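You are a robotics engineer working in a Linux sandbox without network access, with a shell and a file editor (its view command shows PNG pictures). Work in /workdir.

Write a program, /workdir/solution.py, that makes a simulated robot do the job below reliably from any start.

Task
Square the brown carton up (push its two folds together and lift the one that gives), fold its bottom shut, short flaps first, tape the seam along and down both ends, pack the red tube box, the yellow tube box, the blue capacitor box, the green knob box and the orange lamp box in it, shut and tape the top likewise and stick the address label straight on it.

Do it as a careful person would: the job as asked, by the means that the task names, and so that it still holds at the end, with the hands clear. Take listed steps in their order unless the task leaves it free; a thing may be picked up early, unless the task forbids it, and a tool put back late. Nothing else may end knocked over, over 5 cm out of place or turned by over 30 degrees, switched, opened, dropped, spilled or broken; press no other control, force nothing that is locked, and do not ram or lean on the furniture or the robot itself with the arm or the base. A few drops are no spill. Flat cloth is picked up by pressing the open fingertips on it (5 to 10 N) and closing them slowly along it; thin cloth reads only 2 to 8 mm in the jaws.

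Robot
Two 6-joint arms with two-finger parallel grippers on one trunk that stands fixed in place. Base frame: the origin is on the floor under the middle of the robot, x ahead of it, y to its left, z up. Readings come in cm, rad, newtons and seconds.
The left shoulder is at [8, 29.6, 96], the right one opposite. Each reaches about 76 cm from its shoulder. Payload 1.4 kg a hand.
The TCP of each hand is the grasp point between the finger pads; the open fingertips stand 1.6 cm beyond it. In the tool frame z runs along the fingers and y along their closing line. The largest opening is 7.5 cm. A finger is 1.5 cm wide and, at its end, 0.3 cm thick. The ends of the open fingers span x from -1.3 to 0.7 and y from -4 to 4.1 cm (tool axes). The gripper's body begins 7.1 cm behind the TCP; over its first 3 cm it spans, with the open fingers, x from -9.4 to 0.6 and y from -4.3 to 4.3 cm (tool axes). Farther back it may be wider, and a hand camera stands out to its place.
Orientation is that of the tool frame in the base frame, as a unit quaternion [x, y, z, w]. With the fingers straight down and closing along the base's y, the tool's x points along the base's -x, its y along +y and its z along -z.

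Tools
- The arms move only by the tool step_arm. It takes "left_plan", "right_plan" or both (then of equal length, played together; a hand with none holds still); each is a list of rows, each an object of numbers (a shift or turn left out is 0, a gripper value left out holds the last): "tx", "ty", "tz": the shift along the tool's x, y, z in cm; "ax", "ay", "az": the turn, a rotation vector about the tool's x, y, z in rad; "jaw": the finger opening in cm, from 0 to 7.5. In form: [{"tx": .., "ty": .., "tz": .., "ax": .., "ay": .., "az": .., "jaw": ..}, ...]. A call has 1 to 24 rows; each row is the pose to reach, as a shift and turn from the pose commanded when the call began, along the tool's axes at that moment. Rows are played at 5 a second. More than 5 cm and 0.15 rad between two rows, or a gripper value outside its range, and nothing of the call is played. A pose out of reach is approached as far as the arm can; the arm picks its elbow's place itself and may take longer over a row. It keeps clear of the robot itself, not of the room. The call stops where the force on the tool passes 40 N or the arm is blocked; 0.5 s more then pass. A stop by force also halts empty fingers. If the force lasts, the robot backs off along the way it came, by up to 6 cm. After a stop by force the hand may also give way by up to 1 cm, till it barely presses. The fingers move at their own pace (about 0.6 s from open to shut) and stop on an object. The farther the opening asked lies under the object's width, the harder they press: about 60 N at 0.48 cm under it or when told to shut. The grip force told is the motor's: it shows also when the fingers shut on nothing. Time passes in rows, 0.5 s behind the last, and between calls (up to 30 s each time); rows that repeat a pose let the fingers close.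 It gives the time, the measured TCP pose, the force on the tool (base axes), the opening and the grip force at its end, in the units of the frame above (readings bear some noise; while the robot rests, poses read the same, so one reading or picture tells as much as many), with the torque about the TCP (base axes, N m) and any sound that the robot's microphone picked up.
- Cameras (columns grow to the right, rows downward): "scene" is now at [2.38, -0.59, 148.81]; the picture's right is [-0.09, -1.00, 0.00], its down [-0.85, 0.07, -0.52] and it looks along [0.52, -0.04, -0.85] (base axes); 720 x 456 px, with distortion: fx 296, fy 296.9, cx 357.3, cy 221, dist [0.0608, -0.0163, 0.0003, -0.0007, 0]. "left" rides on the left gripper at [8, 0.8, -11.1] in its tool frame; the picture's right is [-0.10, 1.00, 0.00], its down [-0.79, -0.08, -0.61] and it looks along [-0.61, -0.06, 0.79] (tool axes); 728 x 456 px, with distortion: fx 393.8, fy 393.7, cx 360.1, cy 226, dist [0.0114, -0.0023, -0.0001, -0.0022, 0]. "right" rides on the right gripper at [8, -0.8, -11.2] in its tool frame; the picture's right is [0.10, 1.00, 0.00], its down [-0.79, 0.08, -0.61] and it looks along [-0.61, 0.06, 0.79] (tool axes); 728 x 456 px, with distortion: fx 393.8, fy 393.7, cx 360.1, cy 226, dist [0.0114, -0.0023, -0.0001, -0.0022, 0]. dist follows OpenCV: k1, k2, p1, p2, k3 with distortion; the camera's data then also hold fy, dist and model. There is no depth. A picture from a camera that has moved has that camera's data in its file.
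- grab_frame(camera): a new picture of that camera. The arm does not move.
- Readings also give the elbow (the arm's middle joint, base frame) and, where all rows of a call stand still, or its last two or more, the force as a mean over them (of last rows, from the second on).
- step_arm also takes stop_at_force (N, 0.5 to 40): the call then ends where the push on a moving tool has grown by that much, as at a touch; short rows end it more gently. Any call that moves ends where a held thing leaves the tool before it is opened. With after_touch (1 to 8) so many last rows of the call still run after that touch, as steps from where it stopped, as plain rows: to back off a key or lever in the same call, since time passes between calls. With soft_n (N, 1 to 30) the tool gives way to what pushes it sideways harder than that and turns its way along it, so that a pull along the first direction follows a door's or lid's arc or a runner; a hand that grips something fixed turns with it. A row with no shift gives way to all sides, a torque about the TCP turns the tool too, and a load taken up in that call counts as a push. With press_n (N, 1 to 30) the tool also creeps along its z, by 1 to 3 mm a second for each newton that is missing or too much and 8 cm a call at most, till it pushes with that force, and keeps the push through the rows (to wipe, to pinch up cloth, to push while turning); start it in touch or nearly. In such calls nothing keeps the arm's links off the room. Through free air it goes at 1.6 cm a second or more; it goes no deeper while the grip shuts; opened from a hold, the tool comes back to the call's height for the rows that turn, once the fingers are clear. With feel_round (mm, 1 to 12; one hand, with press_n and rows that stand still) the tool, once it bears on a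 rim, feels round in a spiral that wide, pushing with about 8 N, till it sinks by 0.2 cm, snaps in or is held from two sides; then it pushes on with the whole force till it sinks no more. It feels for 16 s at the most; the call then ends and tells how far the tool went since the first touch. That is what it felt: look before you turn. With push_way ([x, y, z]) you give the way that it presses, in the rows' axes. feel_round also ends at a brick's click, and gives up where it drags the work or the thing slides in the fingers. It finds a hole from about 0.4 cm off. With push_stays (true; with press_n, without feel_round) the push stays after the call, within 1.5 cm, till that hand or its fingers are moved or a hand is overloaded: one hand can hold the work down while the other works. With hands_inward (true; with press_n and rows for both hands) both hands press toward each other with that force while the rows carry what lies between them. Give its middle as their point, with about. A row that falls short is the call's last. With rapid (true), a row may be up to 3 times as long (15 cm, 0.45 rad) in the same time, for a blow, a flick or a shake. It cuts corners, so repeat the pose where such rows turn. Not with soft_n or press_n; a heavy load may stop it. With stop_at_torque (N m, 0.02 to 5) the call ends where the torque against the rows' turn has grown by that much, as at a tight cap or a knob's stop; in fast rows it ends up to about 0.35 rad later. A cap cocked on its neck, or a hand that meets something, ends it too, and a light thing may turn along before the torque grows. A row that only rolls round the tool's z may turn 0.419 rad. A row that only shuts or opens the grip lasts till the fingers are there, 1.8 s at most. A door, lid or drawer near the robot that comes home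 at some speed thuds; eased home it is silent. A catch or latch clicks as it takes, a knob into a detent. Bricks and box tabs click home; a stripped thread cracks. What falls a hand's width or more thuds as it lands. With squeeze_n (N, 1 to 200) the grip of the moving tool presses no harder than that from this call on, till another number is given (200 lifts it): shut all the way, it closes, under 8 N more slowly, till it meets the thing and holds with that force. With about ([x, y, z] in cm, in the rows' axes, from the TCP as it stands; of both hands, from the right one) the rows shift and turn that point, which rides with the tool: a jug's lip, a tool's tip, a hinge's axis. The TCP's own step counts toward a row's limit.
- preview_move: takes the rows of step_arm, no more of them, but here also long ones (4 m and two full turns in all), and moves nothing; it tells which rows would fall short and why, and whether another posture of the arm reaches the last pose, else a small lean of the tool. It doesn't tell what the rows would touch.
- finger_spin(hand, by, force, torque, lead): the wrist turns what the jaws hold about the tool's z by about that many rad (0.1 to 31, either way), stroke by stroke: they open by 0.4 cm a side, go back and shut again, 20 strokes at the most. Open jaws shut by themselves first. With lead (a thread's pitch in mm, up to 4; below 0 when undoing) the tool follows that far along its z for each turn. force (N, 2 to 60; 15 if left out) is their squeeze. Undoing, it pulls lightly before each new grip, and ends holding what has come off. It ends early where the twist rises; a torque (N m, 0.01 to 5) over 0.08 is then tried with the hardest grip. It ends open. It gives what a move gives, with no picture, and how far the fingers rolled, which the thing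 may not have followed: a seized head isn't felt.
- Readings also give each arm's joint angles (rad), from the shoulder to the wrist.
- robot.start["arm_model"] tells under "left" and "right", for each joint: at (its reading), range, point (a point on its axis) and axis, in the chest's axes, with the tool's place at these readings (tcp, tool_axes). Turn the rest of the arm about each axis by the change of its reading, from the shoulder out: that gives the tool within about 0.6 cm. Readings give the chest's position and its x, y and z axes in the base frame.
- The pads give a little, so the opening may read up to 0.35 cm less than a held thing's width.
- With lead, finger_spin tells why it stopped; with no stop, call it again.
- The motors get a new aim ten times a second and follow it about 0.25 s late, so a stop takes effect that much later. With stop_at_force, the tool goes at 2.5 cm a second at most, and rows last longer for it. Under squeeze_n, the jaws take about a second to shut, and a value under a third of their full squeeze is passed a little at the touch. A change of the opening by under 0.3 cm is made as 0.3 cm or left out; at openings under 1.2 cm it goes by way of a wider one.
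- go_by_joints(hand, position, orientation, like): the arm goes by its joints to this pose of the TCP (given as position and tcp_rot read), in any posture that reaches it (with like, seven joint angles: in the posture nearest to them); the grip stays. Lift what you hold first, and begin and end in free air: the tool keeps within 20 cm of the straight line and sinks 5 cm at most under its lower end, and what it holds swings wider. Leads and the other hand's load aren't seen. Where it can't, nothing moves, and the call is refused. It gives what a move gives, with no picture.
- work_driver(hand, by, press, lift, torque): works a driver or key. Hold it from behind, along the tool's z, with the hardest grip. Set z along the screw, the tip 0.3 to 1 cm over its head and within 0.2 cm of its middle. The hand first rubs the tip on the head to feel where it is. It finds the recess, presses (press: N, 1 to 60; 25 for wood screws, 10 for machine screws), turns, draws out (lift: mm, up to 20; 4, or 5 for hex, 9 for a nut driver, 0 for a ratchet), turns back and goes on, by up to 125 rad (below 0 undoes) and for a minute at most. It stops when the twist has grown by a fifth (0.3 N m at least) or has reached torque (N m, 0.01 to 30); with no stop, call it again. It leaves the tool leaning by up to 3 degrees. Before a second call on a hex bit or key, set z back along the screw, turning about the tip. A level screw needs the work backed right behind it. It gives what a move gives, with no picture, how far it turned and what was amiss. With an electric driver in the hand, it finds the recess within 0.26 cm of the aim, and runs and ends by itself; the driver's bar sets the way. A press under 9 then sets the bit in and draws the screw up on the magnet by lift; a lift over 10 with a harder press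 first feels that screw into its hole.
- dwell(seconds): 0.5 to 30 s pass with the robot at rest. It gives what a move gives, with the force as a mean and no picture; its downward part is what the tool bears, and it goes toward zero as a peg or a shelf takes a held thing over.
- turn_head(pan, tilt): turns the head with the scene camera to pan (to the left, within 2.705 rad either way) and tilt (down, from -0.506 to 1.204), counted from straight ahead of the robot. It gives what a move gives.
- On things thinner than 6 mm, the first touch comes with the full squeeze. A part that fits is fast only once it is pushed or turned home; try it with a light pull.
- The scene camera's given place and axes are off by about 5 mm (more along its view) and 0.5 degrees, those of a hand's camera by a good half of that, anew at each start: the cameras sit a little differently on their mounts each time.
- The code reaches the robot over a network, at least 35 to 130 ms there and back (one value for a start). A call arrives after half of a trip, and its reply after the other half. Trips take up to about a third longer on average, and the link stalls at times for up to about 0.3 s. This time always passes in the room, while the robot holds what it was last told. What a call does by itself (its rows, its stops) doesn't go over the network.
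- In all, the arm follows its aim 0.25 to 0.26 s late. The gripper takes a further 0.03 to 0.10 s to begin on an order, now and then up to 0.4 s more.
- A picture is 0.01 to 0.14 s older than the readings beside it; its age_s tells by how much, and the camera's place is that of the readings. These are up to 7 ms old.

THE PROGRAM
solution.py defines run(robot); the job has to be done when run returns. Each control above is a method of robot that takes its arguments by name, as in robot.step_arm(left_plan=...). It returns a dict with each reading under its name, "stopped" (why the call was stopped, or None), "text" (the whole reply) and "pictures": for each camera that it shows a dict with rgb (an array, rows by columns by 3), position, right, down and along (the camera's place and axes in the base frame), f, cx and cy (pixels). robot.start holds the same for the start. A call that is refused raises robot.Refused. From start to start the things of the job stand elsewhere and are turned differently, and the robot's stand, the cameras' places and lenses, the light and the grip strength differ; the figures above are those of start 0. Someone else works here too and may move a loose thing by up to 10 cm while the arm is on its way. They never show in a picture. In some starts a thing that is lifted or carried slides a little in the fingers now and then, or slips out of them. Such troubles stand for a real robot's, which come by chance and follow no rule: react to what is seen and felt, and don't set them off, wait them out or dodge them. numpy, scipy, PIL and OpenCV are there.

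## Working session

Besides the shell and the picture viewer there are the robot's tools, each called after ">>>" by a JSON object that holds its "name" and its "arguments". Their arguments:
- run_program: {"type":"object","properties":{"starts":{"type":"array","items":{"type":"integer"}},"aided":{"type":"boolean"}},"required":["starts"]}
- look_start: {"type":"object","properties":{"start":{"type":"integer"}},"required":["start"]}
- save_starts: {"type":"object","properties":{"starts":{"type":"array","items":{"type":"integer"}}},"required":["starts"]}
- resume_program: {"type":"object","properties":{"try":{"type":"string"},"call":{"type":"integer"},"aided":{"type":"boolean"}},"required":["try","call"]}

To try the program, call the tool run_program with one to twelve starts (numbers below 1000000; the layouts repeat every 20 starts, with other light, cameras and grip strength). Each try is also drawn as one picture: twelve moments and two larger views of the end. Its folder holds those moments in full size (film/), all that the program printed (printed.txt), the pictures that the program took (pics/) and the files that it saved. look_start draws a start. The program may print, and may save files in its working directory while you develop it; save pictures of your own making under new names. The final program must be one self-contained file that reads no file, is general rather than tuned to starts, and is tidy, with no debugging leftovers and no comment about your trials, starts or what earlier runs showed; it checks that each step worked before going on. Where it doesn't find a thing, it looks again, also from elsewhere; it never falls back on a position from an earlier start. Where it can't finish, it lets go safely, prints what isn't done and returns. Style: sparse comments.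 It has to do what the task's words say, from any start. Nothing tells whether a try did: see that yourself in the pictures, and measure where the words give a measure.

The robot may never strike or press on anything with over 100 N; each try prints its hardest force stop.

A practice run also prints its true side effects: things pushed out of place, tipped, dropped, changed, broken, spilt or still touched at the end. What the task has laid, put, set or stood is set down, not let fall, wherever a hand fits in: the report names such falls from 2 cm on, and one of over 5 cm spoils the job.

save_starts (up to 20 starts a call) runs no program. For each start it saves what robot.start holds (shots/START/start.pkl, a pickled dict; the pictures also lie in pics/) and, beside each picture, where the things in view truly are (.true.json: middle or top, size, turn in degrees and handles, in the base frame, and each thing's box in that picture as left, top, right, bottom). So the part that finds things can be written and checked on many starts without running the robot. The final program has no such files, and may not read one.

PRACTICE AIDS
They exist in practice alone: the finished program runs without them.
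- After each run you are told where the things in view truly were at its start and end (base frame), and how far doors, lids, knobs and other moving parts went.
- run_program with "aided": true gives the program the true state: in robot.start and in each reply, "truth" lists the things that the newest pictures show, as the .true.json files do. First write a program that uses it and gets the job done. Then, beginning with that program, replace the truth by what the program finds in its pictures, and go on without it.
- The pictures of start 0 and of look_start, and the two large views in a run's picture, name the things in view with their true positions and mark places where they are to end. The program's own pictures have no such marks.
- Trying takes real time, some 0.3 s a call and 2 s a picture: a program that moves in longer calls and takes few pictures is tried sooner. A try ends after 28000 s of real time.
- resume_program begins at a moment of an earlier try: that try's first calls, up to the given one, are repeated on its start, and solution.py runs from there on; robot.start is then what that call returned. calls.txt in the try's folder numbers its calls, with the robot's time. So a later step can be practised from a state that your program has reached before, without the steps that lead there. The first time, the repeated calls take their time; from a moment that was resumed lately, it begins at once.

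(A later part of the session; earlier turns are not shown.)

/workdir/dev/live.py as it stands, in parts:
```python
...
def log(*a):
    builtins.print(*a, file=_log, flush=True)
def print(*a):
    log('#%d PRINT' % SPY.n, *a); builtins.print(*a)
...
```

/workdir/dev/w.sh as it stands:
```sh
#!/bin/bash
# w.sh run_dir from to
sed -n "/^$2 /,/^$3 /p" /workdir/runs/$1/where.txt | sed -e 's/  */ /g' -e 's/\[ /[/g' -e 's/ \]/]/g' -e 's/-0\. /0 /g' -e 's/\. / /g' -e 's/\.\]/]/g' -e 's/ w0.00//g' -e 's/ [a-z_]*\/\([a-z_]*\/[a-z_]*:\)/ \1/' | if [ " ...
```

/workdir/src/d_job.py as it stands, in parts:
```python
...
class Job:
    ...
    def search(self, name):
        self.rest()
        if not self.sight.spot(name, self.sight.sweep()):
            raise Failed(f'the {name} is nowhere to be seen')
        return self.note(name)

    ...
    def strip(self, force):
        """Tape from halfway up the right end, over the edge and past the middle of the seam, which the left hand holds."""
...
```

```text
truly, parts that move: brown carton left wall turns from 90 (shut) to 0 (open) degrees: 2 at the start, 2 to 135 on the way, 87.8 at the end; brown carton back wall turns from 90 (shut) to 0 (open) degrees: 178 at the start, 45 to 178 on the way, 92.2 at the end; brown carton front top flap turns from 90 (shut) to 0 (open) degrees: 0 at the start, -6.5 to 90.3 on the way, 90.2 at the end; brown carton front bottom flap turns from 90 (shut) to 0 (open) degrees: 0 at the start, -0.9 to 90.3 on the way, 90 at the end; brown carton left top flap turns from 90 (shut) to 0 (open) degrees: 0 at the start, 0 to 101.7 on the way, 89.9 at the end; brown carton left bottom flap turns from 90 (shut) to 0 (open) degrees: 0 at the start, 0 to 119.2 on the way, 89.7 at the end; brown carton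 back top flap turns from 90 (shut) to 0 (open) degrees: 0 at the start, -0.6 to 90.3 on the way, 90.2 at the end; brown carton back bottom flap turns from 90 (shut) to 0 (open) degrees: 0 at the start, 0 to 90.3 on the way, 90 at the end
Stopped: stopped in row 1 (left hand): the arm was blocked (hand on something outside); the commanded pose is now the measured one

start 18: the program ran to its end; ended at 2164 s after 865 calls; force stops 0; side effects: none; picture: runs/076_start18/film.png
truly, at the start (base frame, cm): brown carton middle [49.3, 1.7, 74.2], turned -90.0 degrees; red tube box middle [34.5, 21.2, 76.0], turned 175.0 degrees; brown carton inside top [44.8, 1.7, 82.8], turned -90.0 degrees; yellow tube box middle [45.1, 29.9, 76.0], turned 66.0 degrees; blue capacitor box middle [69.2, 3.3, 75.5], turned -178.0 degrees; green knob box middle [44.0, 21.6, 75.6], turned 80.0 degrees; orange lamp box middle [38.5, -36.7, 75.5], turned -170.0 degrees; address label middle [68.5, 20.8, 81.5], turned -90.0 degrees; brown carton back bottom flap middle [39.9, -15.3, 75.2], turned to 0.0 degrees (shut 90.0, open 0.0); brown carton front bottom flap middle [39.9, 1.7, 74.2], turned to 0.0 degrees (shut 90.0, open 0.0); brown carton left bottom flap middle [40.3, 5.2, 74.9], turned to 0.0 degrees (shut 90.0, open 0.0); brown carton back wall middle [49.3, -15.3, 75.2], turned to 178.0 degrees (shut 90.0, open 0.0); brown carton left wall middle [49.3, 5.2, 74.9], turned to 2.0 degrees (shut 90.0, open 0.0); brown carton back top flap middle [58.7, -15.3, 75.2], turned to 0.0 degrees (shut 90.0, open 0.0); brown carton left top flap middle [58.3, 5.2, 74.9], turned to 0.0 degrees (shut 90.0, open 0.0); brown carton front top flap middle [58.7,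 1.7, 74.2], turned to 0.0 degrees (shut 90.0, open 0.0)
truly, at the end (base frame, cm): brown carton middle [48.8, 3.7, 79.2], turned -71.0 degrees; red tube box middle [40.9, 6.0, 76.7], turned -157.0 degrees; blue capacitor box middle [41.6, 5.7, 80.2], turned 21.0 degrees; green knob box middle [35.6, 4.0, 80.3], turned -159.0 degrees; address label middle [37.1, -0.7, 84.5], turned -160.0 degrees; brown carton right top flap middle [43.2, -7.0, 83.9], turned to 89.9 degrees (shut 90.0, open 0.0); brown carton left top flap middle [38.3, 8.0, 83.9], turned to 89.9 degrees (shut 90.0, open 0.0); brown carton left wall middle [36.7, 12.0, 79.2], turned to 87.7 degrees (shut 90.0, open 0.0); brown carton right wall middle [44.8, -11.0, 79.2], turned to 87.7 degrees (shut 90.0, open 0.0); brown carton back top flap middle [36.7, -1.2, 84.3], turned to 90.2 degrees (shut 90.0, open 0.0)
truly, parts that move: brown carton back bottom flap turns from 90 (shut) to 0 (open) degrees: 0 at the start, -0.5 to 90.3 on the way, 90 at the end; brown carton front bottom flap turns from 90 (shut) to 0 (open) degrees: 0 at the start, -0.4 to 90.3 on the way, 90 at the end; brown carton left bottom flap turns from 90 (shut) to 0 (open) degrees: 0 at the start, 0 to 117.3 on the way, 89.7 at the end; brown carton back wall turns from 90 (shut) to 0 (open) degrees: 178 at the start, 45 to 178 on the way, 92.3 at the end; brown carton left wall turns from 90 (shut) to 0 (open) degrees: 2 at the start, 2 to 135 on the way, 87.7 at the end; brown carton back top flap turns from 90 (shut) to 0 (open) degrees: 0 at the start, -3 to 90.3 on the way, 90.2 at the end; brown carton left top flap turns from 90 (shut) to 0 (open) degrees: 0 at the start, 0 to 96.2 on the way, 89.9 at the end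; brown carton front top flap turns from 90 (shut) to 0 (open) degrees: 0 at the start, -4.9 to 90.3 on the way, 90.1 at the end
Trying again: stopped in row 8 (right hand): the held thing left the tool; the commanded pose is now the measured one
Done.

start 0: the program ran to its end; ended at 2127 s after 869 calls; force stops 0; side effects: none; picture: runs/076_start0/film.png
truly, at the start (base frame, cm): brown carton middle [46.7, -2.5, 74.2], turned -66.0 degrees; red tube box middle [38.9, 17.9, 76.0], turned -174.0 degrees; brown carton inside top [42.7, -4.2, 82.8], turned -66.0 degrees; yellow tube box middle [38.3, 37.1, 76.0], turned 0.0 degrees; blue capacitor box middle [66.4, 3.7, 75.5], turned -73.0 degrees; green knob box middle [52.2, 28.8, 75.6], turned -81.0 degrees; orange lamp box middle [32.9, -35.0, 75.5], turned -4.0 degrees; address label middle [66.3, 22.7, 81.5], turned -113.0 degrees; brown carton left wall middle [45.3, 0.8, 74.9], turned to 2.0 degrees (shut 90.0, open 0.0); brown carton left bottom flap middle [37.1, -2.9, 74.9], turned to 0.0 degrees (shut 90.0, open 0.0); brown carton left top flap middle [53.6, 4.4, 74.9], turned to 0.0 degrees (shut 90.0, open 0.0); red tape gun middle [53.4, -43.3, 76.9], turned 10.0 degrees; brown carton right bottom flap middle [46.7, -24.8, 74.5], turned to -0.0 degrees (shut 90.0, open 0.0); brown carton back bottom flap middle [45.0, -21.8, 75.2], turned to 0.0 degrees (shut 90.0, open 0.0); brown carton front bottom flap middle [38.1, -6.2, 74.2], turned to 0.0 degrees (shut 90.0, open 0.0); brown carton front top flap middle [55.3, 1.3, 74.2], turned to 0.0 degrees (shut 90.0, open 0.0)
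truly, at the end (base frame, cm): brown carton middle [48.7, 2.7, 79.2], turned -72.0 degrees; blue capacitor box middle [41.2, 6.1, 80.2], turned 22.0 degrees; green knob box middle [35.7, 3.0, 80.3], turned 20.0 degrees; orange lamp box middle [44.6, -5.0, 76.2], turned 15.0 degrees; address label middle [37.0, -1.7, 84.5], turned -161.0 degrees; brown carton right top flap middle [42.9, -7.8, 83.9], turned to 89.9 degrees (shut 90.0, open 0.0); brown carton left top flap middle [38.2, 7.2, 83.9], turned to 89.9 degrees (shut 90.0, open 0.0); brown carton back top flap middle [36.5, -2.0, 84.3], turned to 90.2 degrees (shut 90.0, open 0.0); brown carton left wall middle [36.7, 11.2, 79.2], turned to 87.8 degrees (shut 90.0, open 0.0)
truly, parts that move: brown carton left wall turns from 90 (shut) to 0 (open) degrees: 2 at the start, 2 to 135 on the way, 87.8 at the end; brown carton left bottom flap turns from 90 (shut) to 0 (open) degrees: 0 at the start, 0 to 118.9 on the way, 89.7 at the end; brown carton left top flap turns from 90 (shut) to 0 (open) degrees: 0 at the start, 0 to 102.8 on the way, 89.9 at the end; brown carton right bottom flap turns from 90 (shut) to 0 (open) degrees: -0 at the start, -0 to 116.7 on the way, 89.7 at the end; brown carton back bottom flap turns from 90 (shut) to 0 (open) degrees: 0 at the start, 0 to 90.3 on the way, 90 at the end; brown carton front bottom flap turns from 90 (shut) to 0 (open) degrees: 0 at the start, 0 to 90.3 on the way, 90 at the end; brown carton front top flap turns from 90 (shut) to 0 (open) degrees: 0 at the start, -5.8 to 90.3 on the way, 90.1 at the end; brown carton back wall turns from 90 (shut) to 0 (open) degrees: 178 at the start, 45 to 178 on the way, 92.2 at the end
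Done.

start 1: the program ran to its end; ended at 1832 s after 719 calls; force stops 0; side effects: none; picture: runs/076_start1/film.png
truly, at the start (base frame, cm): brown carton middle [41.3, -6.8, 74.2], turned -101.0 degrees; red tube box middle [28.0, 10.0, 76.0], turned -92.0 degrees; brown carton inside top [36.9, -5.9, 82.8], turned -101.0 degrees; yellow tube box middle [43.1, 30.4, 76.0], turned 98.0 degrees; blue capacitor box middle [50.7, 19.7, 75.5], turned 27.0 degrees; green knob box middle [39.7, 21.2, 75.6], turned 49.0 degrees; orange lamp box middle [26.7, -43.4, 75.5], turned -143.0 degrees; address label middle [62.4, 16.6, 81.5], turned -81.0 degrees; brown carton front bottom flap middle [32.1, -5.0, 74.2], turned to 0.0 degrees (shut 90.0, open 0.0); brown carton left bottom flap middle [33.1, -1.6, 74.9], turned to 0.0 degrees (shut 90.0, open 0.0); brown carton back bottom flap middle [28.8, -21.6, 75.2], turned to 0.0 degrees (shut 90.0, open 0.0); brown carton left wall middle [41.9, -3.3, 74.9], turned to 2.0 degrees (shut 90.0, open 0.0); brown carton back wall middle [38.0, -23.4, 75.2], turned to 178.0 degrees (shut 90.0, open 0.0); brown carton front top flap middle [50.5, -8.6, 74.2], turned to 0.0 degrees (shut 90.0, open 0.0); brown carton left top flap middle [50.8, -5.1, 74.9], turned to 0.0 degrees (shut 90.0, open 0.0); brown carton back top flap middle [47.2, -25.3, 75.2], turned to 0.0 degrees (shut 90.0, open 0.0)
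truly, at the end (base frame, cm): brown carton middle [39.6, 7.6, 79.2], turned -10.0 degrees; red tube box middle [33.3, 2.4, 76.7], turned 85.0 degrees; yellow tube box middle [33.3, -3.5, 76.7], turned -96.0 degrees; blue capacitor box middle [32.2, 2.8, 80.2], turned -95.0 degrees; green knob box middle [34.0, -3.7, 80.3], turned -99.0 degrees; orange lamp box middle [41.3, 0.5, 78.0], turned -100.0 degrees; address label middle [62.4, 16.6, 81.5], turned -81.0 degrees; roll of packing paper middle [64.0, 33.8, 89.0], turned -90.0 degrees; brown carton back top flap middle [37.9, -5.4, 84.3], turned to 90.2 degrees (shut 90.0, open 0.0); brown carton front top flap middle [38.9, 3.3, 84.3], turned to 90.2 degrees (shut 90.0, open 0.0); brown carton back wall middle [37.1, -9.6, 79.2], turned to 92.1 degrees (shut 90.0, open 0.0)
truly, parts that move: brown carton front bottom flap turns from 90 (shut) to 0 (open) degrees: 0 at the start, -0.1 to 90.3 on the way, 90 at the end; brown carton left bottom flap turns from 90 (shut) to 0 (open) degrees: 0 at the start, 0 to 119.9 on the way, 89.7 at the end; brown carton back bottom flap turns from 90 (shut) to 0 (open) degrees: 0 at the start, -0.1 to 90.3 on the way, 90 at the end; brown carton left wall turns from 90 (shut) to 0 (open) degrees: 2 at the start, 2 to 89 on the way, 87.9 at the end; brown carton back wall turns from 90 (shut) to 0 (open) degrees: 178 at the start, 45 to 178 on the way, 92.1 at the end; brown carton front top flap turns from 90 (shut) to 0 (open) degrees: 0 at the start, -0.1 to 90.3 on the way, 90.2 at the end; brown carton left top flap turns from 90 (shut) to 0 (open) degrees: 0 at the start, 0 to 102.7 on the way, 89.9 at the end; brown carton back top flap turns from 90 (shut) to 0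 (open) degrees: 0 at the start, -2.2 to 90.3 on the way, 90.2 at the end
Stopped: stopped in row 18 (left hand): the arm was blocked (forearm on something outside); the commanded pose is now the measured one

start 2: the program ran to its end; ended at 1889 s after 708 calls; force stops 0; side effects: none; picture: runs/076_start2/film.png
truly, at the start (base frame, cm): brown carton middle [46.0, -6.7, 74.2], turned -81.0 degrees; red tube box middle [45.2, 11.1, 76.0], turned -90.0 degrees; brown carton inside top [41.6, -7.4, 82.8], turned -81.0 degrees; yellow tube box middle [40.9, 19.6, 76.0], turned -120.0 degrees; blue capacitor box middle [56.6, 12.5, 75.5], turned 115.0 degrees; green knob box middle [54.2, 26.8, 75.6], turned -38.0 degrees; orange lamp box middle [41.5, -45.8, 75.5], turned -160.0 degrees; address label middle [75.3, 12.4, 81.5], turned -79.0 degrees; brown carton front bottom flap middle [36.7, -8.1, 74.2], turned to 0.0 degrees (shut 90.0, open 0.0); brown carton left bottom flap middle [36.6, -4.6, 74.9], turned to 0.0 degrees (shut 90.0, open 0.0); brown carton back bottom flap middle [39.2, -24.9, 75.2], turned to 0.0 degrees (shut 90.0, open 0.0); brown carton left wall middle [45.5, -3.2, 74.9], turned to 2.0 degrees (shut 90.0, open 0.0); brown carton back wall middle [48.5, -23.5, 75.2], turned to 178.0 degrees (shut 90.0, open 0.0); brown carton left top flap middle [54.3, -1.9, 74.9], turned to 0.0 degrees (shut 90.0, open 0.0); brown carton front top flap middle [55.3, -5.3, 74.2], turned to 0.0 degrees (shut 90.0, open 0.0); brown carton back top flap middle [57.8, -22.1, 75.2], turned to 0.0 degrees (shut 90.0, open 0.0)
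truly, at the end (base frame, cm): brown carton middle [43.7, 7.6, 79.2], turned -16.0 degrees; red tube box middle [37.8, 5.3, 76.7], turned 77.0 degrees; yellow tube box middle [35.7, -2.4, 76.7], turned 77.0 degrees; blue capacitor box middle [36.0, 1.8, 77.0], turned 168.0 degrees; green knob box middle [36.4, -2.4, 80.3], turned 76.0 degrees; orange lamp box middle [47.9, -0.2, 76.2], turned -105.0 degrees; address label middle [75.3, 12.4, 81.5], turned -79.0 degrees; brown carton front top flap middle [42.6, 3.5, 84.3], turned to 90.2 degrees (shut 90.0, open 0.0); brown carton back top flap middle [40.2, -4.9, 84.3], turned to 90.2 degrees (shut 90.0, open 0.0); brown carton left top flap middle [33.8, 1.4, 83.9], turned to 89.9 degrees (shut 90.0, open 0.0)
truly, parts that move: brown carton front bottom flap turns from 90 (shut) to 0 (open) degrees: 0 at the start, 0 to 90.3 on the way, 90 at the end; brown carton left bottom flap turns from 90 (shut) to 0 (open) degrees: 0 at the start, 0 to 119 on the way, 89.7 at the end; brown carton back bottom flap turns from 90 (shut) to 0 (open) degrees: 0 at the start, 0 to 90.3 on the way, 90 at the end; brown carton left wall turns from 90 (shut) to 0 (open) degrees: 2 at the start, 2 to 135 on the way, 89.6 at the end; brown carton back wall turns from 90 (shut) to 0 (open) degrees: 178 at the start, 45 to 178 on the way, 90.4 at the end; brown carton left top flap turns from 90 (shut) to 0 (open) degrees: 0 at the start, 0 to 102.8 on the way, 89.9 at the end; brown carton front top flap turns from 90 (shut) to 0 (open) degrees: 0 at the start, 0 to 90.3 on the way, 90.2 at the end; brown carton back top flap turns from 90 (shut) to 0 (open) degrees: 0 at the start, -1.5 to 90.3 on the way, 90.2 at the end
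Stopped: the carton does not turn

start 7: the program ran to its end; ended at 2149 s after 845 calls; force stops 0; side effects: none; picture: runs/076_start7/film.png
truly, at the start (base frame, cm): brown carton middle [39.8, -6.1, 74.2], turned -4.0 degrees; red tube box middle [52.2, 20.2, 76.0], turned -85.0 degrees; brown carton inside top [39.5, -10.6, 82.8], turned -4.0 degrees; yellow tube box middle [39.6, 21.1, 76.0], turned -142.0 degrees; blue capacitor box middle [51.1, 12.8, 75.5], turned -87.0 degrees; green knob box middle [36.3, 35.8, 75.6], turned 76.0 degrees; orange lamp box middle [40.0, -27.8, 75.5], turned 156.0 degrees; address label middle [62.3, 16.4, 81.5], turned -95.0 degrees; brown carton left bottom flap middle [35.6, -14.8, 74.9], turned to 0.0 degrees (shut 90.0, open 0.0); brown carton left wall middle [36.3, -5.9, 74.9], turned to 2.0 degrees (shut 90.0, open 0.0); brown carton front bottom flap middle [39.1, -15.5, 74.2], turned to 0.0 degrees (shut 90.0, open 0.0); brown carton left top flap middle [37.0, 3.1, 74.9], turned to 0.0 degrees (shut 90.0, open 0.0); brown carton front top flap middle [40.5, 3.2, 74.2], turned to 0.0 degrees (shut 90.0, open 0.0); brown carton back bottom flap middle [56.0, -16.8, 75.2], turned to 0.0 degrees (shut 90.0, open 0.0); brown carton back wall middle [56.8, -7.4, 75.2], turned to 178.0 degrees (shut 90.0, open 0.0); brown carton back top flap middle [57.5, 1.9, 75.2], turned to 0.0 degrees (shut 90.0, open 0.0)
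truly, at the end (base frame, cm): brown carton middle [50.2, -3.7, 79.2], turned -101.0 degrees; red tube box middle [45.3, 2.9, 76.7], turned -6.0 degrees; blue capacitor box middle [45.5, 2.4, 80.2], turned -9.0 degrees; green knob box middle [39.4, 3.1, 80.3], turned 172.0 degrees; address label middle [62.3, 16.4, 81.5], turned -95.0 degrees; brown carton right top flap middle [40.3, -9.4, 83.9], turned to 89.9 degrees (shut 90.0, open 0.0); brown carton right wall middle [39.3, -13.6, 79.2], turned to 92.0 degrees (shut 90.0, open 0.0); brown carton front top flap middle [45.9, -2.8, 84.3], turned to 90.2 degrees (shut 90.0, open 0.0); brown carton back top flap middle [37.5, -0.5, 84.3], turned to 90.2 degrees (shut 90.0, open 0.0); brown carton left top flap middle [43.1, 6.1, 83.9], turned to 89.9 degrees (shut 90.0, open 0.0)
truly, parts that move: brown carton left bottom flap turns from 90 (shut) to 0 (open) degrees: 0 at the start, 0 to 119 on the way, 89.7 at the end; brown carton left wall turns from 90 (shut) to 0 (open) degrees: 2 at the start, 2 to 135 on the way, 92 at the end; brown carton front bottom flap turns from 90 (shut) to 0 (open) degrees: 0 at the start, -0.8 to 90.3 on the way, 90 at the end; brown carton left top flap turns from 90 (shut) to 0 (open) degrees: 0 at the start, 0 to 102.8 on the way, 89.9 at the end; brown carton front top flap turns from 90 (shut) to 0 (open) degrees: 0 at the start, -4.9 to 90.3 on the way, 90.2 at the end; brown carton back bottom flap turns from 90 (shut) to 0 (open) degrees: 0 at the start, 0 to 90.3 on the way, 90 at the end; brown carton back wall turns from 90 (shut) to 0 (open) degrees: 178 at the start, 45 to 178 on the way, 88 at the end; brown carton back top flap turns from 90 (shut) to 0 (open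) degrees: 0 at the start, -1.1 to 90.3 on the way, 90.2 at the end
Stopped: the label is not straight on the carton

start 14: the program ran to its end; ended at 1868 s after 713 calls; force stops 0; side effects: none; picture: runs/076_start14/film.png
truly, at the start (base frame, cm): brown carton middle [44.0, -5.7, 74.2], turned -90.0 degrees; red tube box middle [32.7, 13.3, 76.0], turned -71.0 degrees; brown carton inside top [39.5, -5.7, 82.8], turned -90.0 degrees; yellow tube box middle [33.9, 22.8, 76.0], turned -108.0 degrees; blue capacitor box middle [54.8, 12.5, 75.5], turned -1.0 degrees; green knob box middle [48.7, 29.9, 75.6], turned -57.0 degrees; orange lamp box middle [33.5, -41.7, 75.5], turned -170.0 degrees; address label middle [63.5, 15.8, 81.5], turned -90.0 degrees; brown carton front bottom flap middle [34.6, -5.7, 74.2], turned to 0.0 degrees (shut 90.0, open 0.0); brown carton left bottom flap middle [35.0, -2.2, 74.9], turned to 0.0 degrees (shut 90.0, open 0.0); brown carton back bottom flap middle [34.6, -22.7, 75.2], turned to 0.0 degrees (shut 90.0, open 0.0); brown carton left wall middle [44.0, -2.2, 74.9], turned to 2.0 degrees (shut 90.0, open 0.0); brown carton back wall middle [44.0, -22.7, 75.2], turned to 178.0 degrees (shut 90.0, open 0.0); brown carton front top flap middle [53.4, -5.7, 74.2], turned to 0.0 degrees (shut 90.0, open 0.0); brown carton left top flap middle [53.0, -2.2, 74.9], turned to 0.0 degrees (shut 90.0, open 0.0); brown carton back top flap middle [53.4, -22.7, 75.2], turned to 0.0 degrees (shut 90.0, open 0.0)
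truly, at the end (base frame, cm): brown carton middle [41.5, 7.3, 79.2], turned -5.0 degrees; red tube box middle [35.4, 1.8, 76.7], turned 92.0 degrees; blue capacitor box middle [35.9, 1.9, 80.2], turned -91.0 degrees; green knob box middle [35.3, -4.3, 80.3], turned 85.0 degrees; address label middle [63.5, 15.8, 81.5], turned -90.0 degrees; brown carton back top flap middle [41.0, -5.7, 84.3], turned to 90.2 degrees (shut 90.0, open 0.0); brown carton back wall middle [40.6, -10.0, 79.2], turned to 92.2 degrees (shut 90.0, open 0.0); brown carton front top flap middle [41.2, 3.0, 84.3], turned to 90.2 degrees (shut 90.0, open 0.0)
truly, parts that move: brown carton front bottom flap turns from 90 (shut) to 0 (open) degrees: 0 at the start, 0 to 90.3 on the way, 90 at the end; brown carton left bottom flap turns from 90 (shut) to 0 (open) degrees: 0 at the start, 0 to 119.9 on the way, 89.7 at the end; brown carton back bottom flap turns from 90 (shut) to 0 (open) degrees: 0 at the start, -0.1 to 90.3 on the way, 90 at the end; brown carton left wall turns from 90 (shut) to 0 (open) degrees: 2 at the start, 2 to 135 on the way, 87.8 at the end; brown carton back wall turns from 90 (shut) to 0 (open) degrees: 178 at the start, 45 to 178 on the way, 92.2 at the end; brown carton front top flap turns from 90 (shut) to 0 (open) degrees: 0 at the start, -3.6 to 90.3 on the way, 90.2 at the end; brown carton left top flap turns from 90 (shut) to 0 (open) degrees: 0 at the start, 0 to 102.6 on the way, 89.9 at the end; brown carton back top flap turns from 90 (shut) to 0 (open) degrees: 0 at the start, -1 to 90.3 on the way, 90.2 at the end
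Stopped: stopped in row 17 (left hand): the arm was blocked (forearm on something outside); the commanded pose is now the measured one

start 17: the program ran to its end; ended at 2186 s after 870 calls; force stops 0; side effects: none; picture: runs/076_start17/film.png
truly, at the start (base frame, cm): brown carton middle [47.6, -5.8, 74.2], turned -96.0 degrees; red tube box middle [43.7, 16.7, 76.0], turned -96.0 degrees; brown carton inside top [43.1, -5.3, 82.8], turned -96.0 degrees; yellow tube box middle [41.2, 25.8, 76.0], turned 115.0 degrees; blue capacitor box middle [68.1, 2.2, 75.5], turned 126.0 degrees; green knob box middle [57.1, 22.5, 75.6], turned -30.0 degrees; orange lamp box middle [39.5, -40.2, 75.5], turned -154.0 degrees; address label middle [66.6, 14.7, 81.5], turned -78.0 degrees; brown carton front bottom flap middle [38.2, -4.7, 74.2], turned to 0.0 degrees (shut 90.0, open 0.0); brown carton left bottom flap middle [39.0, -1.3, 74.9], turned to 0.0 degrees (shut 90.0, open 0.0); brown carton back bottom flap middle [36.3, -21.6, 75.2], turned to 0.0 degrees (shut 90.0, open 0.0); brown carton left wall middle [47.9, -2.3, 74.9], turned to 2.0 degrees (shut 90.0, open 0.0); brown carton back wall middle [45.7, -22.7, 75.2], turned to 178.0 degrees (shut 90.0, open 0.0); brown carton front top flap middle [56.9, -6.8, 74.2], turned to 0.0 degrees (shut 90.0, open 0.0); brown carton left top flap middle [56.9, -3.3, 74.9], turned to 0.0 degrees (shut 90.0, open 0.0); brown carton back top flap middle [55.0, -23.7, 75.2], turned to 0.0 degrees (shut 90.0, open 0.0)
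truly, at the end (base frame, cm): brown carton middle [49.5, 4.3, 79.2], turned -70.0 degrees; blue capacitor box middle [41.9, 8.0, 80.2], turned -157.0 degrees; address label middle [37.2, -0.2, 84.5], turned -159.0 degrees; brown carton left top flap middle [38.9, 8.5, 83.9], turned to 89.9 degrees (shut 90.0, open 0.0); brown carton left wall middle [37.3, 12.5, 79.2], turned to 87.8 degrees (shut 90.0, open 0.0); brown carton right top flap middle [44.0, -6.4, 83.9], turned to 89.9 degrees (shut 90.0, open 0.0); brown carton front top flap middle [45.4, 2.8, 84.3], turned to 90.1 degrees (shut 90.0, open 0.0)
truly, parts that move: brown carton front bottom flap turns from 90 (shut) to 0 (open) degrees: 0 at the start, 0 to 90.3 on the way, 90 at the end; brown carton left bottom flap turns from 90 (shut) to 0 (open) degrees: 0 at the start, 0 to 119.3 on the way, 89.7 at the end; brown carton back bottom flap turns from 90 (shut) to 0 (open) degrees: 0 at the start, 0 to 90.3 on the way, 90 at the end; brown carton left wall turns from 90 (shut) to 0 (open) degrees: 2 at the start, 2 to 135 on the way, 87.8 at the end; brown carton back wall turns from 90 (shut) to 0 (open) degrees: 178 at the start, 45 to 178 on the way, 92.2 at the end; brown carton front top flap turns from 90 (shut) to 0 (open) degrees: 0 at the start, -5 to 90.3 on the way, 90.1 at the end; brown carton left top flap turns from 90 (shut) to 0 (open) degrees: 0 at the start, 0 to 100.3 on the way, 89.9 at the end; brown carton back top flap turns from 90 (shut) to 0 (open) degrees: 0 at the start, -1.3 to 90.3 on the way, 90.2 at the end
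Trying again: stopped in row 7 (right hand): the held thing left the tool; the commanded pose is now the measured one
Done.

start 16: the program ran to its end; ended at 1377 s after 544 calls; force stops 0; side effects: none; picture: runs/076_start16/film.png
truly, at the start (base frame, cm): brown carton middle [39.0, 9.3, 74.2], turned -90.0 degrees; red tube box middle [26.3, 29.0, 76.0], turned -93.0 degrees; brown carton inside top [34.5, 9.3, 82.8], turned -90.0 degrees; yellow tube box middle [35.8, 44.0, 76.0], turned -143.0 degrees; blue capacitor box middle [49.3, 29.0, 75.5], turned 168.0 degrees; green knob box middle [25.6, 42.0, 75.6], turned 84.0 degrees; orange lamp box middle [28.5, -26.7, 75.5], turned -170.0 degrees; address label middle [58.5, 30.8, 81.5], turned -90.0 degrees; brown carton back bottom flap middle [29.6, -7.7, 75.2], turned to 0.0 degrees (shut 90.0, open 0.0); brown carton front bottom flap middle [29.6, 9.3, 74.2], turned to 0.0 degrees (shut 90.0, open 0.0); brown carton back wall middle [39.0, -7.7, 75.2], turned to 178.0 degrees (shut 90.0, open 0.0); brown carton left bottom flap middle [30.0, 12.8, 74.9], turned to 0.0 degrees (shut 90.0, open 0.0); brown carton left wall middle [39.0, 12.8, 74.9], turned to 2.0 degrees (shut 90.0, open 0.0); brown carton back top flap middle [48.4, -7.7, 75.2], turned to 0.0 degrees (shut 90.0, open 0.0); brown carton front top flap middle [48.4, 9.3, 74.2], turned to 0.0 degrees (shut 90.0, open 0.0); brown carton left top flap middle [48.0, 12.8, 74.9], turned to 0.0 degrees (shut 90.0, open 0.0)
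truly, at the end (base frame, cm): brown carton middle [49.5, 0.7, 87.6], turned 89.0 degrees; red tube box middle [25.6, 30.1, 76.0], turned -5.0 degrees; brown carton inside top [40.8, 0.9, 92.1], turned 89.0 degrees; yellow tube box middle [29.4, 49.5, 76.0], turned -90.0 degrees; blue capacitor box middle [41.6, 48.0, 75.5], turned 178.0 degrees; green knob box middle [31.3, 40.6, 75.6], turned 90.0 degrees; orange lamp box middle [24.7, -40.6, 75.5], turned 179.0 degrees; address label middle [58.5, 30.8, 81.5], turned -90.0 degrees; brown carton right bottom flap middle [41.0, 8.4, 92.3], turned to 90.0 degrees (shut 90.0, open 0.0); brown carton left bottom flap middle [40.5, -7.3, 92.3], turned to 90.0 degrees (shut 90.0, open 0.0); brown carton left wall middle [40.6, -11.6, 87.6], turned to 92.0 degrees (shut 90.0, open 0.0); brown carton right wall middle [40.9, 12.7, 87.6], turned to 92.0 degrees (shut 90.0, open 0.0); brown carton back bottom flap middle [36.4, 0.3, 92.7], turned to 90.2 degrees (shut 90.0, open 0.0); brown carton front bottom flap middle [45.2, 0.8, 92.7], turned to 90.3 degrees (shut 90.0, open 0.0); brown carton back wall middle [32.1, 0.3, 87.6], turned to 88.0 degrees (shut 90.0, open 0.0); brown carton left top flap middle [40.6, -11.6, 78.7], turned to 0.0 degrees (shut 90.0, open 0.0)
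truly, parts that move: brown carton back bottom flap turns from 90 (shut) to 0 (open) degrees: 0 at the start, 0 to 90.3 on the way, 90.2 at the end; brown carton front bottom flap turns from 90 (shut) to 0 (open) degrees: 0 at the start, -0.4 to 90.3 on the way, 90.3 at the end; brown carton back wall turns from 90 (shut) to 0 (open) degrees: 178 at the start, 45 to 178 on the way, 88 at the end; brown carton left bottom flap turns from 90 (shut) to 0 (open) degrees: 0 at the start, 0 to 118.4 on the way, 90 at the end; brown carton left wall turns from 90 (shut) to 0 (open) degrees: 2 at the start, 2 to 135 on the way, 92 at the end; brown carton back top flap turns from 90 (shut) to 0 (open) degrees: 0 at the start, -0.8 to 7.4 on the way, 0.2 at the end; brown carton front top flap turns from 90 (shut) to 0 (open) degrees: 0 at the start, -5.6 to 2.4 on the way, 1.4 at the end; brown carton left top flap turns from 90 (shut) to 0 (open) degrees: 0 at the start, 0 to 0 on the way, 0 at the end
Trying again: stopped in row 19 (right hand): the arm was blocked; the commanded pose is now the measured one
Trying again: stopped in row 19 (right hand): the arm was blocked; the commanded pose is now the measured one
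Trying again: stopped in row 19 (right hand): the arm was blocked; the commanded pose is now the measured one
Trying again: stopped in row 19 (right hand): the arm was blocked; the commanded pose is now the measured one
Trying again: stopped in row 19 (right hand): the arm was blocked; the commanded pose is now the measured one
Stopped: the tape does not hold

start 13: the program ran to its end; ended at 1268 s after 487 calls; force stops 1, the hardest at 44 N; side effects: none; picture: runs/076_start13/film.png
truly, at the start (base frame, cm): brown carton middle [37.8, -2.9, 74.2], turned -84.0 degrees; red tube box middle [30.0, 17.6, 76.0], turned 88.0 degrees; brown carton inside top [33.3, -3.4, 82.8], turned -84.0 degrees; yellow tube box middle [35.9, 30.7, 76.0], turned -95.0 degrees; blue capacitor box middle [31.1, 38.9, 75.5], turned -30.0 degrees; green knob box middle [48.5, 19.4, 75.6], turned 7.0 degrees; orange lamp box middle [27.5, -36.8, 75.5], turned -152.0 degrees; address label middle [59.5, 25.1, 81.5], turned -115.0 degrees; brown carton front bottom flap middle [28.4, -3.9, 74.2], turned to 0.0 degrees (shut 90.0, open 0.0); brown carton left bottom flap middle [28.5, -0.4, 74.9], turned to 0.0 degrees (shut 90.0, open 0.0); brown carton left wall middle [37.4, 0.6, 74.9], turned to 2.0 degrees (shut 90.0, open 0.0); brown carton back bottom flap middle [30.3, -20.8, 75.2], turned to 0.0 degrees (shut 90.0, open 0.0); brown carton back wall middle [39.6, -19.8, 75.2], turned to 178.0 degrees (shut 90.0, open 0.0); brown carton front top flap middle [47.1, -1.9, 74.2], turned to 0.0 degrees (shut 90.0, open 0.0); brown carton left top flap middle [46.3, 1.5, 74.9], turned to 0.0 degrees (shut 90.0, open 0.0); brown carton back top flap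 middle [48.9, -18.8, 75.2], turned to 0.0 degrees (shut 90.0, open 0.0)
truly, at the end (base frame, cm): brown carton middle [31.8, -0.1, 79.2], turned 91.0 degrees; red tube box middle [37.0, 45.0, 76.0], turned 180.0 degrees; yellow tube box middle [44.7, 41.7, 76.0], turned -91.0 degrees; blue capacitor box middle [30.9, 44.6, 75.5], turned -17.0 degrees; green knob box middle [23.7, 38.6, 75.6], turned -124.0 degrees; orange lamp box middle [27.5, -36.8, 75.5], turned -152.0 degrees; address label middle [59.8, 25.1, 82.6], turned -115.0 degrees; brown carton right top flap middle [40.2, 12.4, 88.2], turned to 0.0 degrees (shut 90.0, open 0.0); brown carton left top flap middle [40.7, -12.0, 88.2], turned to 0.0 degrees (shut 90.0, open 0.0); roll of packing paper middle [64.0, 38.8, 89.0], turned -90.0 degrees; brown carton front top flap middle [31.8, -0.1, 88.6], turned to 0.4 degrees (shut 90.0, open 0.0); brown carton right wall middle [40.3, 12.4, 79.2], turned to 89.1 degrees (shut 90.0, open 0.0); brown carton back top flap middle [49.1, 0.5, 88.6], turned to 0.8 degrees (shut 90.0, open 0.0); brown carton left wall middle [40.7, -12.0, 79.2], turned to 89.1 degrees (shut 90.0, open 0.0)
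truly, parts that move: brown carton front bottom flap turns from 90 (shut) to 0 (open) degrees: 0 at the start, -1.5 to 90.3 on the way, 90.2 at the end; brown carton left bottom flap turns from 90 (shut) to 0 (open) degrees: 0 at the start, 0 to 119.5 on the way, 89.9 at the end; brown carton left wall turns from 90 (shut) to 0 (open) degrees: 2 at the start, 2 to 135 on the way, 89.1 at the end; brown carton back bottom flap turns from 90 (shut) to 0 (open) degrees: 0 at the start, 0 to 90.3 on the way, 90.2 at the end; brown carton back wall turns from 90 (shut) to 0 (open) degrees: 178 at the start, 45 to 178 on the way, 90.9 at the end; brown carton front top flap turns from 90 (shut) to 0 (open) degrees: 0 at the start, 0 to 2.7 on the way, 0.4 at the end; brown carton left top flap turns from 90 (shut) to 0 (open) degrees: 0 at the start, 0 to 0 on the way, 0 at the end; brown carton back top flap turns from 90 (shut) to 0 (open) degrees: 0 at the start, -0.1 to 8.1 on the way, 0.8 at the end
Trying again: stopped in row 1 (left hand): the force on the tool passed its limit at 44 N (the readings are from after the stop); the commanded pose is now the measured one
Trying again: the red box is out of reach
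Trying again: the red box is out of reach
Stopped: the red box is out of reach
```

```bash
cd /workdir; f(){ sed -e 's/  */ /g' -e 's/\[ /[/g' -e 's/ \]/]/g' runs/076_start$1/log.txt; }; for s in 11 16; do echo == $s; f $s | grep -E "strip|STOP|roller|TRUE|REALIGN|grip" | cut -c1-170 | head -22; done; dev/w.sh 076_start11 $(f 11 | grep -m1 STOP | sed 's/#\([0-9]*\).*/\1/' | awk '{print $1-4, $1+3}')
```

```text
== 11
#87 REALIGN arm_for/rest/realign:412 [-0.4 -1.3 -0.3 -0.1 -0.6 0.] [0.1 -0.9 0.1 0.1 0.7 0.6]
#164 REALIGN look/rest/realign:412 [0.2 -1.4 -0.3 0.1 1. -0.6] [-0. -0.4 -0.4 0.6 0.9 -0.6]
#186 REALIGN fetch_far_boxes/rest/realign:412 [0.1 -1.4 -0.2 -0.4 0.6 0.3] [0.2 -1.4 -0.7 0.9 1.3 -0.5]
#205 REALIGN push_folds/rest/realign:412 [-0.2 -1.5 0.1 -0.4 -0.2 -1.7] [0.3 -1. -1.3 3.4 1.6 -0.3]
#247 REALIGN bring/slide/realign:412 [0.2 0.1 0. 0.3 -0.1 -0.3] [0.2 0.1 1.8 0.2 0.6 -0.3]
#287 t=736 strip 8.5
#302 grip [-7.5 -2.8 0.1] turn [0. -1. 0.] 1.00 err [-0.7 -0.3 0.] [-12.4 -2.5 0.] w 2.18
#307 roller [0.6 -12.8 -0.9] aim [-13.4 -1.5] f [1. -9. -10.] rip, rip w 2.18
 TRUE [0.5 -13.8 -1.5] err [0.1 0.2 -0.1] z 92.2 tilt 90 bbf=90 bw=91 fbf=90 ftf=2 lbf=90 ltf=-0 lw=89 rbf=90
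#309 roller [-0.1 -10.4 1.3] aim [-10.3 1.2] f [4. -0. 9.] rip w 2.18
 TRUE [0.8 -10.6 1.4] err [0.2 0.5 -0.1] z 92.1 tilt 90 bbf=90 bw=91 fbf=90 ftf=4 lbf=90 ltf=-0 lw=89 rbf=90
#311 roller [0.4 0.6 1.4] aim [0. 1.2] f [-3. -6. 4.] rip, rip, rip w 2.18
 TRUE [1.2 -0.1 1.4] err [0.2 0.5 -0.1] z 92.1 tilt 90 bbf=90 fbf=90 ftf=4 lbf=90 ltf=-0 lw=89
#316 tried/strip/rest:867 heard: rip
#317 roller [0.6 -10.3 11.9] aim [-10 12] f [-5. -0. -12.] rip, snap w 2.18
#362 t=955 strip 8.5
#381 grip [-7.5 -2.8 -0.6] turn [0. -0.4 0.] 1.00 err [-0.7 -0.4 0.4] [-12.4 -2.5 -0.3] w 2.18
#386 STOP tried/strip/roll:1616 stopped in row 19 (right hand): the arm was blocked; the commanded pose is now the measured one | [0.2 -1.5 0.8] [-0.5 -1.2 -2.5]
#388 REALIGN tried/recover/realign:412 [-0.1 -0. 0. 0.7 0.6 -0.1] [0.5 -0.4 0.6 -3.2 0.8 -0.1]
#401 t=1051 strip 9
#416 grip [-7.5 -2.8 -0.6] turn [0. -0.8 0.] 1.00 err [-0.8 -0.3 0.3] [-12.4 -2.6 -0.3] w 2.18
#421 STOP tried/strip/roll:1616 stopped in row 19 (right hand): the arm was blocked; the commanded pose is now the measured one | [0.6 -0.5 0.2] [0.1 -0.3 -0.5]
== 16
#106 REALIGN arm_for/rest/realign:412 [0. -1.4 -0.2 0. -0.2 -0.4] [-0.1 -1.3 0.5 -0.5 0.6 0.7]
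#200 REALIGN push_folds/rest/realign:412 [0. -1.1 -0.6 -0.3 0.2 0.4] [1. -1.7 -0.9 0.6 -0.5 0.6]
#281 t=704 strip 8.5
#297 grip [-7.6 -2.8 -0.] turn [0. -0.7 0.] 1.00 err [-0.4 -0. 0.] [-12.8 -2.7 -0.] w 2.18
#302 roller [0.1 -12.9 -1.7] aim [-13.4 -1.5] f [-6. -10. -9.] rip, rip w 2.18
 TRUE [0.4 -13.3 -1.6] err [0.1 0.3 0.2] z 92.2 tilt 90 bbf=90 bw=88 fbf=90 lbf=90 ltf=0 lw=92 rbf=90
#304 roller [-0.4 -10.6 0.9] aim [-10.3 1.2] f [4. -0. 9.] rip w 2.18
 TRUE [0.3 -10.3 1.4] err [0.1 0.4 0.2] z 92.1 tilt 90 bbf=90 fbf=90 ftf=2 lbf=90 ltf=0 lw=92 rbf=90
#306 roller [0.1 0.2 0.9] aim [0. 1.2] f [-2. -5. 3.] rip, rip, rip w 2.18
 TRUE [0.9 0.2 1.4] err [0.1 0.4 0.2] z 92.1 tilt 90 bbf=90 fbf=90 ftf=2 lbf=90 ltf=0 lw=92
#312 roller [0.1 -10.5 11.5] aim [-10 12] f [-4. -0. -12.] rip, snap w 2.18
#357 t=923 strip 8.5
#377 grip [-7.7 -2.8 -0.4] turn [0. 0. 0.] 1.00 err [-0.4 -0.1 -0.1] [-12.7 -2.7 0.2] w 2.18
#382 STOP tried/strip/roll:1616 stopped in row 19 (right hand): the arm was blocked; the commanded pose is now the measured one | [-0.7 0. 1.5] [1. -0.6 -1.9]
#384 REALIGN tried/recover/realign:412 [-0.1 0.1 0.1 0.3 0.7 -0.] [-0. -0.4 0.5 -3.2 0.4 -0.1]
#397 t=1021 strip 9
#413 grip [-7.6 -2.8 -0.3] turn [-0. -0.3 0.] 1.00 err [-0.5 -0.2 -0.4] [-12.7 -2.7 0.4] w 2.18
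#418 STOP tried/strip/roll:1616 stopped in row 19 (right hand): the arm was blocked; the commanded pose is now the measured one | [-0.5 -0.6 0.3] [-0.3 -0.4 -1.]
#420 REALIGN tried/recover/realign:412 [-0.1 0.2 0.1 0.3 0.8 -0.1] [0.1 -0.5 0.8 -3.8 0.4 -0.3]
#433 t=1109 strip 10
#449 grip [-7.6 -2.8 -0.5] turn [0. -0.6 0.] 1.00 err [-0.4 -0.1 -0.1] [-12.7 -2.7 0.2] w 2.18
#454 STOP tried/strip/roll:1616 stopped in row 19 (right hand): the arm was blocked; the commanded pose is now the measured one | [-0.8 0.1 0.3] [-0.9 -1.5 -1.3]
382 1005 strip/hold:1524 L [36.4 5.7 92.5] e[0 0 -0.3] f[0 2 20] R [43.9 -21.8 107.2] e[-0.1 -0.5 0.3] f[5 -1 1] w2.18
383 1007 tried/strip:1630 L [36.4 5.7 92.6] e[0 0 -0.3] f[-1 2 21] R [43.7 -16.3 105.2] e[-0.1 -0.1 -0.8] f[-4 -5 -9] w2.18
384 1008 tried/strip:1631 L [36.4 5.7 92.6] e[0 0 -0.3] f[0 1 20] R [43.7 -16.4 106.3] e[-0.1 -0.2 0.2] f[2 0 -8] w2.18
385 1008 tried/strip:1631 L [36.4 5.7 92.6] e[0 0 -0.3] f[-1 2 21] R [43.9 -16 105.8] e[0.1 0.2 -0.3] f[-2 -2 -2] w2.18
386 1013 strip/roll:1616 L [36.5 5.6 93] e[0.1 -0.1 0.2] f[0 -2 1] R [43.6 -15.1 109.1] e[-0.1 -0.4 -0.3] f[0 -1 -2] w2.18
387 1015 recover/hold:1524 L [36.6 5.8 92.8] e[0.1 0.1 -0.2] f[0 -1 12] R [43.4 -15.2 108.5] e[-0.2 -0.1 -0.6] f[0 0 -1] w2.18
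388 1017 tried/recover:877 L [36.6 5.8 92.8] e[0.1 0.1 -0.2] f[0 0 12] R [40.7 -14.9 117.4] e[0.3 0.3 1] f[-2 -5 -10] w2.18
389 1018 recover/realign:412 L [36.6 5.8 92.8] e[0.1 0.1 -0.2] f[1 -1 12] R [40.6 -15.1 115.8] e[0.1 0.1 -0.7] f[-1 -3 -11] w2.18
```

```bash
cd /workdir && f(){ sed -e 's/  */ /g' -e 's/\[ /[/g' -e 's/ \]/]/g' runs/076_start$1/log.txt; }; for s in 0 1 2 7 8 13 14 15 17 18; do echo == $s $(f $s | grep -c REALIGN); f $s | grep -E "roller|TRUE" | sed -e 's/.*roller.*f \[[^]]*\]//' -e 's/w 2.*//' -e 's/err.*//' -e 's/TRUE//' -e 's/rip/r/g' -e 's/ //g;s/^\[/ [/' | python3 -c "
import sys
L=[l.strip() for l in sys.stdin]
" ; python3 - $s <<'E'
import re,sys
o=''
for l in open('/workdir/runs/076_start%s/log.txt'%sys.argv[1]):
    if ' strip ' in l: o+='\n  '+l.split()[0]
    if ' roller ' in l and '12.]' not in l.split('aim')[1][:16]: o+=' '+(l.split(']')[-1].split(' w ')[0].replace(' ','').replace('rip','r') or '-')
    if 'TRUE' in l: o+=re.sub(r'\s+',' ',re.search(r'\[.*?\]',l)[0]).replace('[ ','[')
print(o[1:])
E
done
```

```text
== 0 9
  #323 r[-0.3 -13.9 -2.2] r[-0.2 -10.7 1.4] r,r,r[0.8 -0.2 1.4] r,snap
  #399 r,r r r,r,r r,snap
  #656 r,r[0.2 -13.4 -1.2] r[0.2 -9.8 1.4] r,r,r[0.3 0.8 1.4] r,snap
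  #733 r,r[0.1 -13.8 -1.2] r[0.3 -10.6 1.4] r,r,r[0.2 0.1 1.4] r,snap
== 1 6
  #266 r,r[0.8 -13.6 -2. ] r[1.2 -10.5 1.4] r[1.5 0.1 1.4] r,snap
  #313 r,r[0.5 -13.8 -1.8] r,r[0.7 -10.9 1.4] r,r,r[1.4 -0.5 1.4] r,snap
  #395 r,r[1. -13.3 -1.5] r[0.9 -10.2 1.4] r,r,r[1.4 0.8 1.4] r,snap
  #645 r,r[0.5 -13.1 -1.2] r[0.8 -10.1 1.4] r,r,r[0.9 1.3 1.4] r,snap
== 2 13
  #263 r,r[-0. -13.5 -2. ] r,r[0. -10.9 1.4] r,r,r[0.6 -0.4 1.4] r,snap
  #339 r,r[0.5 -13.7 -1.4] r[0.7 -10.8 1.4] r,r,r[1.3 0.2 1.4] r,snap
  #588 r,r[0.6 -13.4 -1.1] r[0.6 -10.7 1.4] r,r,r[0.6 -0.1 1.4] r,snap
== 7 5
  #285 r,r[0.9 -13.2 -0.9] r[0. -10.5 1.4] r,r,r[0.6 0.4 1.4] r,snap
  #362 r,r[0.6 -13.9 -1.3] r[0. -10.6 1.4] r,r,r[0.9 -0.2 1.4] r,r,snap
  #618 r,r[-0.1 -13.8 -1.2] r[0.1 -10.7 1.4] r,r,r[0.4 -0.1 1.4] r,snap
  #706 r,r[-0.3 -13.2 -1.1] r[0.1 -10.4 1.4] r,r,r[0.5 0.3 1.4] r,snap
== 8 2
  #311 r,r[0.6 -14. -1.9] r,r[0.8 -10.5 1.4] r,snap,r[1.5 0.1 1.4]
  #353 r,r[0.5 -14.1 -2. ] r,r[0.7 -10.8 1.4] r,r,r[1.3 -0.3 1.5] r,snap
  #455
  #478
  #509
  #540
  #571
== 13 11
  #308 r,r[0. -13.5 -1.9] r[0.1 -10.1 1.4] r,r,r[0.8 0.2 1.4] r,snap
  #386 r,r[0.8 -13.2 -1.2] r[0.1 -10.3 1.4] r,r,r[0.8 1.1 1.4] r,snap
== 14 7
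  #309 r,r[0.3 -13.9 -1.7] r[0.2 -10.8 1.4] r,r,r[1. 0.6 1.4] r,snap
  #385 r,r[0.8 -13.2 -1.5] r[0.5 -10.2 1.4] r,r,r[1.4 1. 1.4] r,snap
  #640 r,r[0.8 -13.5 -0.9] r[0.5 -10.5 1.4] r,r,r[0.6 0.4 1.4] r,snap
== 15 6
  #296 r,r[-0.1 -13.8 -2.3] r[-0.1 -10.5 1.4] r,r,r[0.3 -0.1 1.4] r,snap
  #372 r[-0.2 -13.4 -2.2] r,r[-0.2 -10.1 1.4] r,r,r r,snap
  #629 r,r[0.8 -13.4 -1. ] r[0.9 -10.5 1.4] r,r,r[0.6 0. 1.4] r,snap
  #709 r,r[0.6 -13.7 -1. ] r[0.7 -10.8 1.4] r,r,r[0.6 0.2 1.4] r,snap
== 17 8
  #307
  #325 r[-0.3 -13.7 -2.4] r[0.6 -10.9 1.4] r,r[1.3 -0.1 1.4] r,snap
  #401 r,r[1. -13.3 -1.4] r[0.6 -10.1 1.4] r,r,r r,snap
  #654 r,snap,r,r[0.8 -13.2 -0.9] r[0.7 -10.2 1.4] r,r,r[1.1 0.5 1.4] r,snap
  #732 r,r[0.2 -13.8 -1.5] r[0.7 -10.4 1.4] r,r,r[0.5 -0.1 1.4] r,snap
== 18 7
  #304 r[0.2 -13.6 -1.9] r[0.7 -10.7 1.4] r,r,r[0.9 -0.1 1.4] r,snap
  #382
  #403 r,r[0.3 -13. -1.5] r[-0.4 -10.7 1.5] r,r,r[0.5 0.3 1.5] r,snap
  #653 r,r[1.5 -13.1 -0.5] r[0.2 -9.7 1.4] r,r,r[0.6 0.8 1.4] r,snap
  #729 r,r[0.1 -13.9 -0.9] r[-0.1 -10.7 1.4] r,r,r[-0.1 -0. 1.4] r,snap
```

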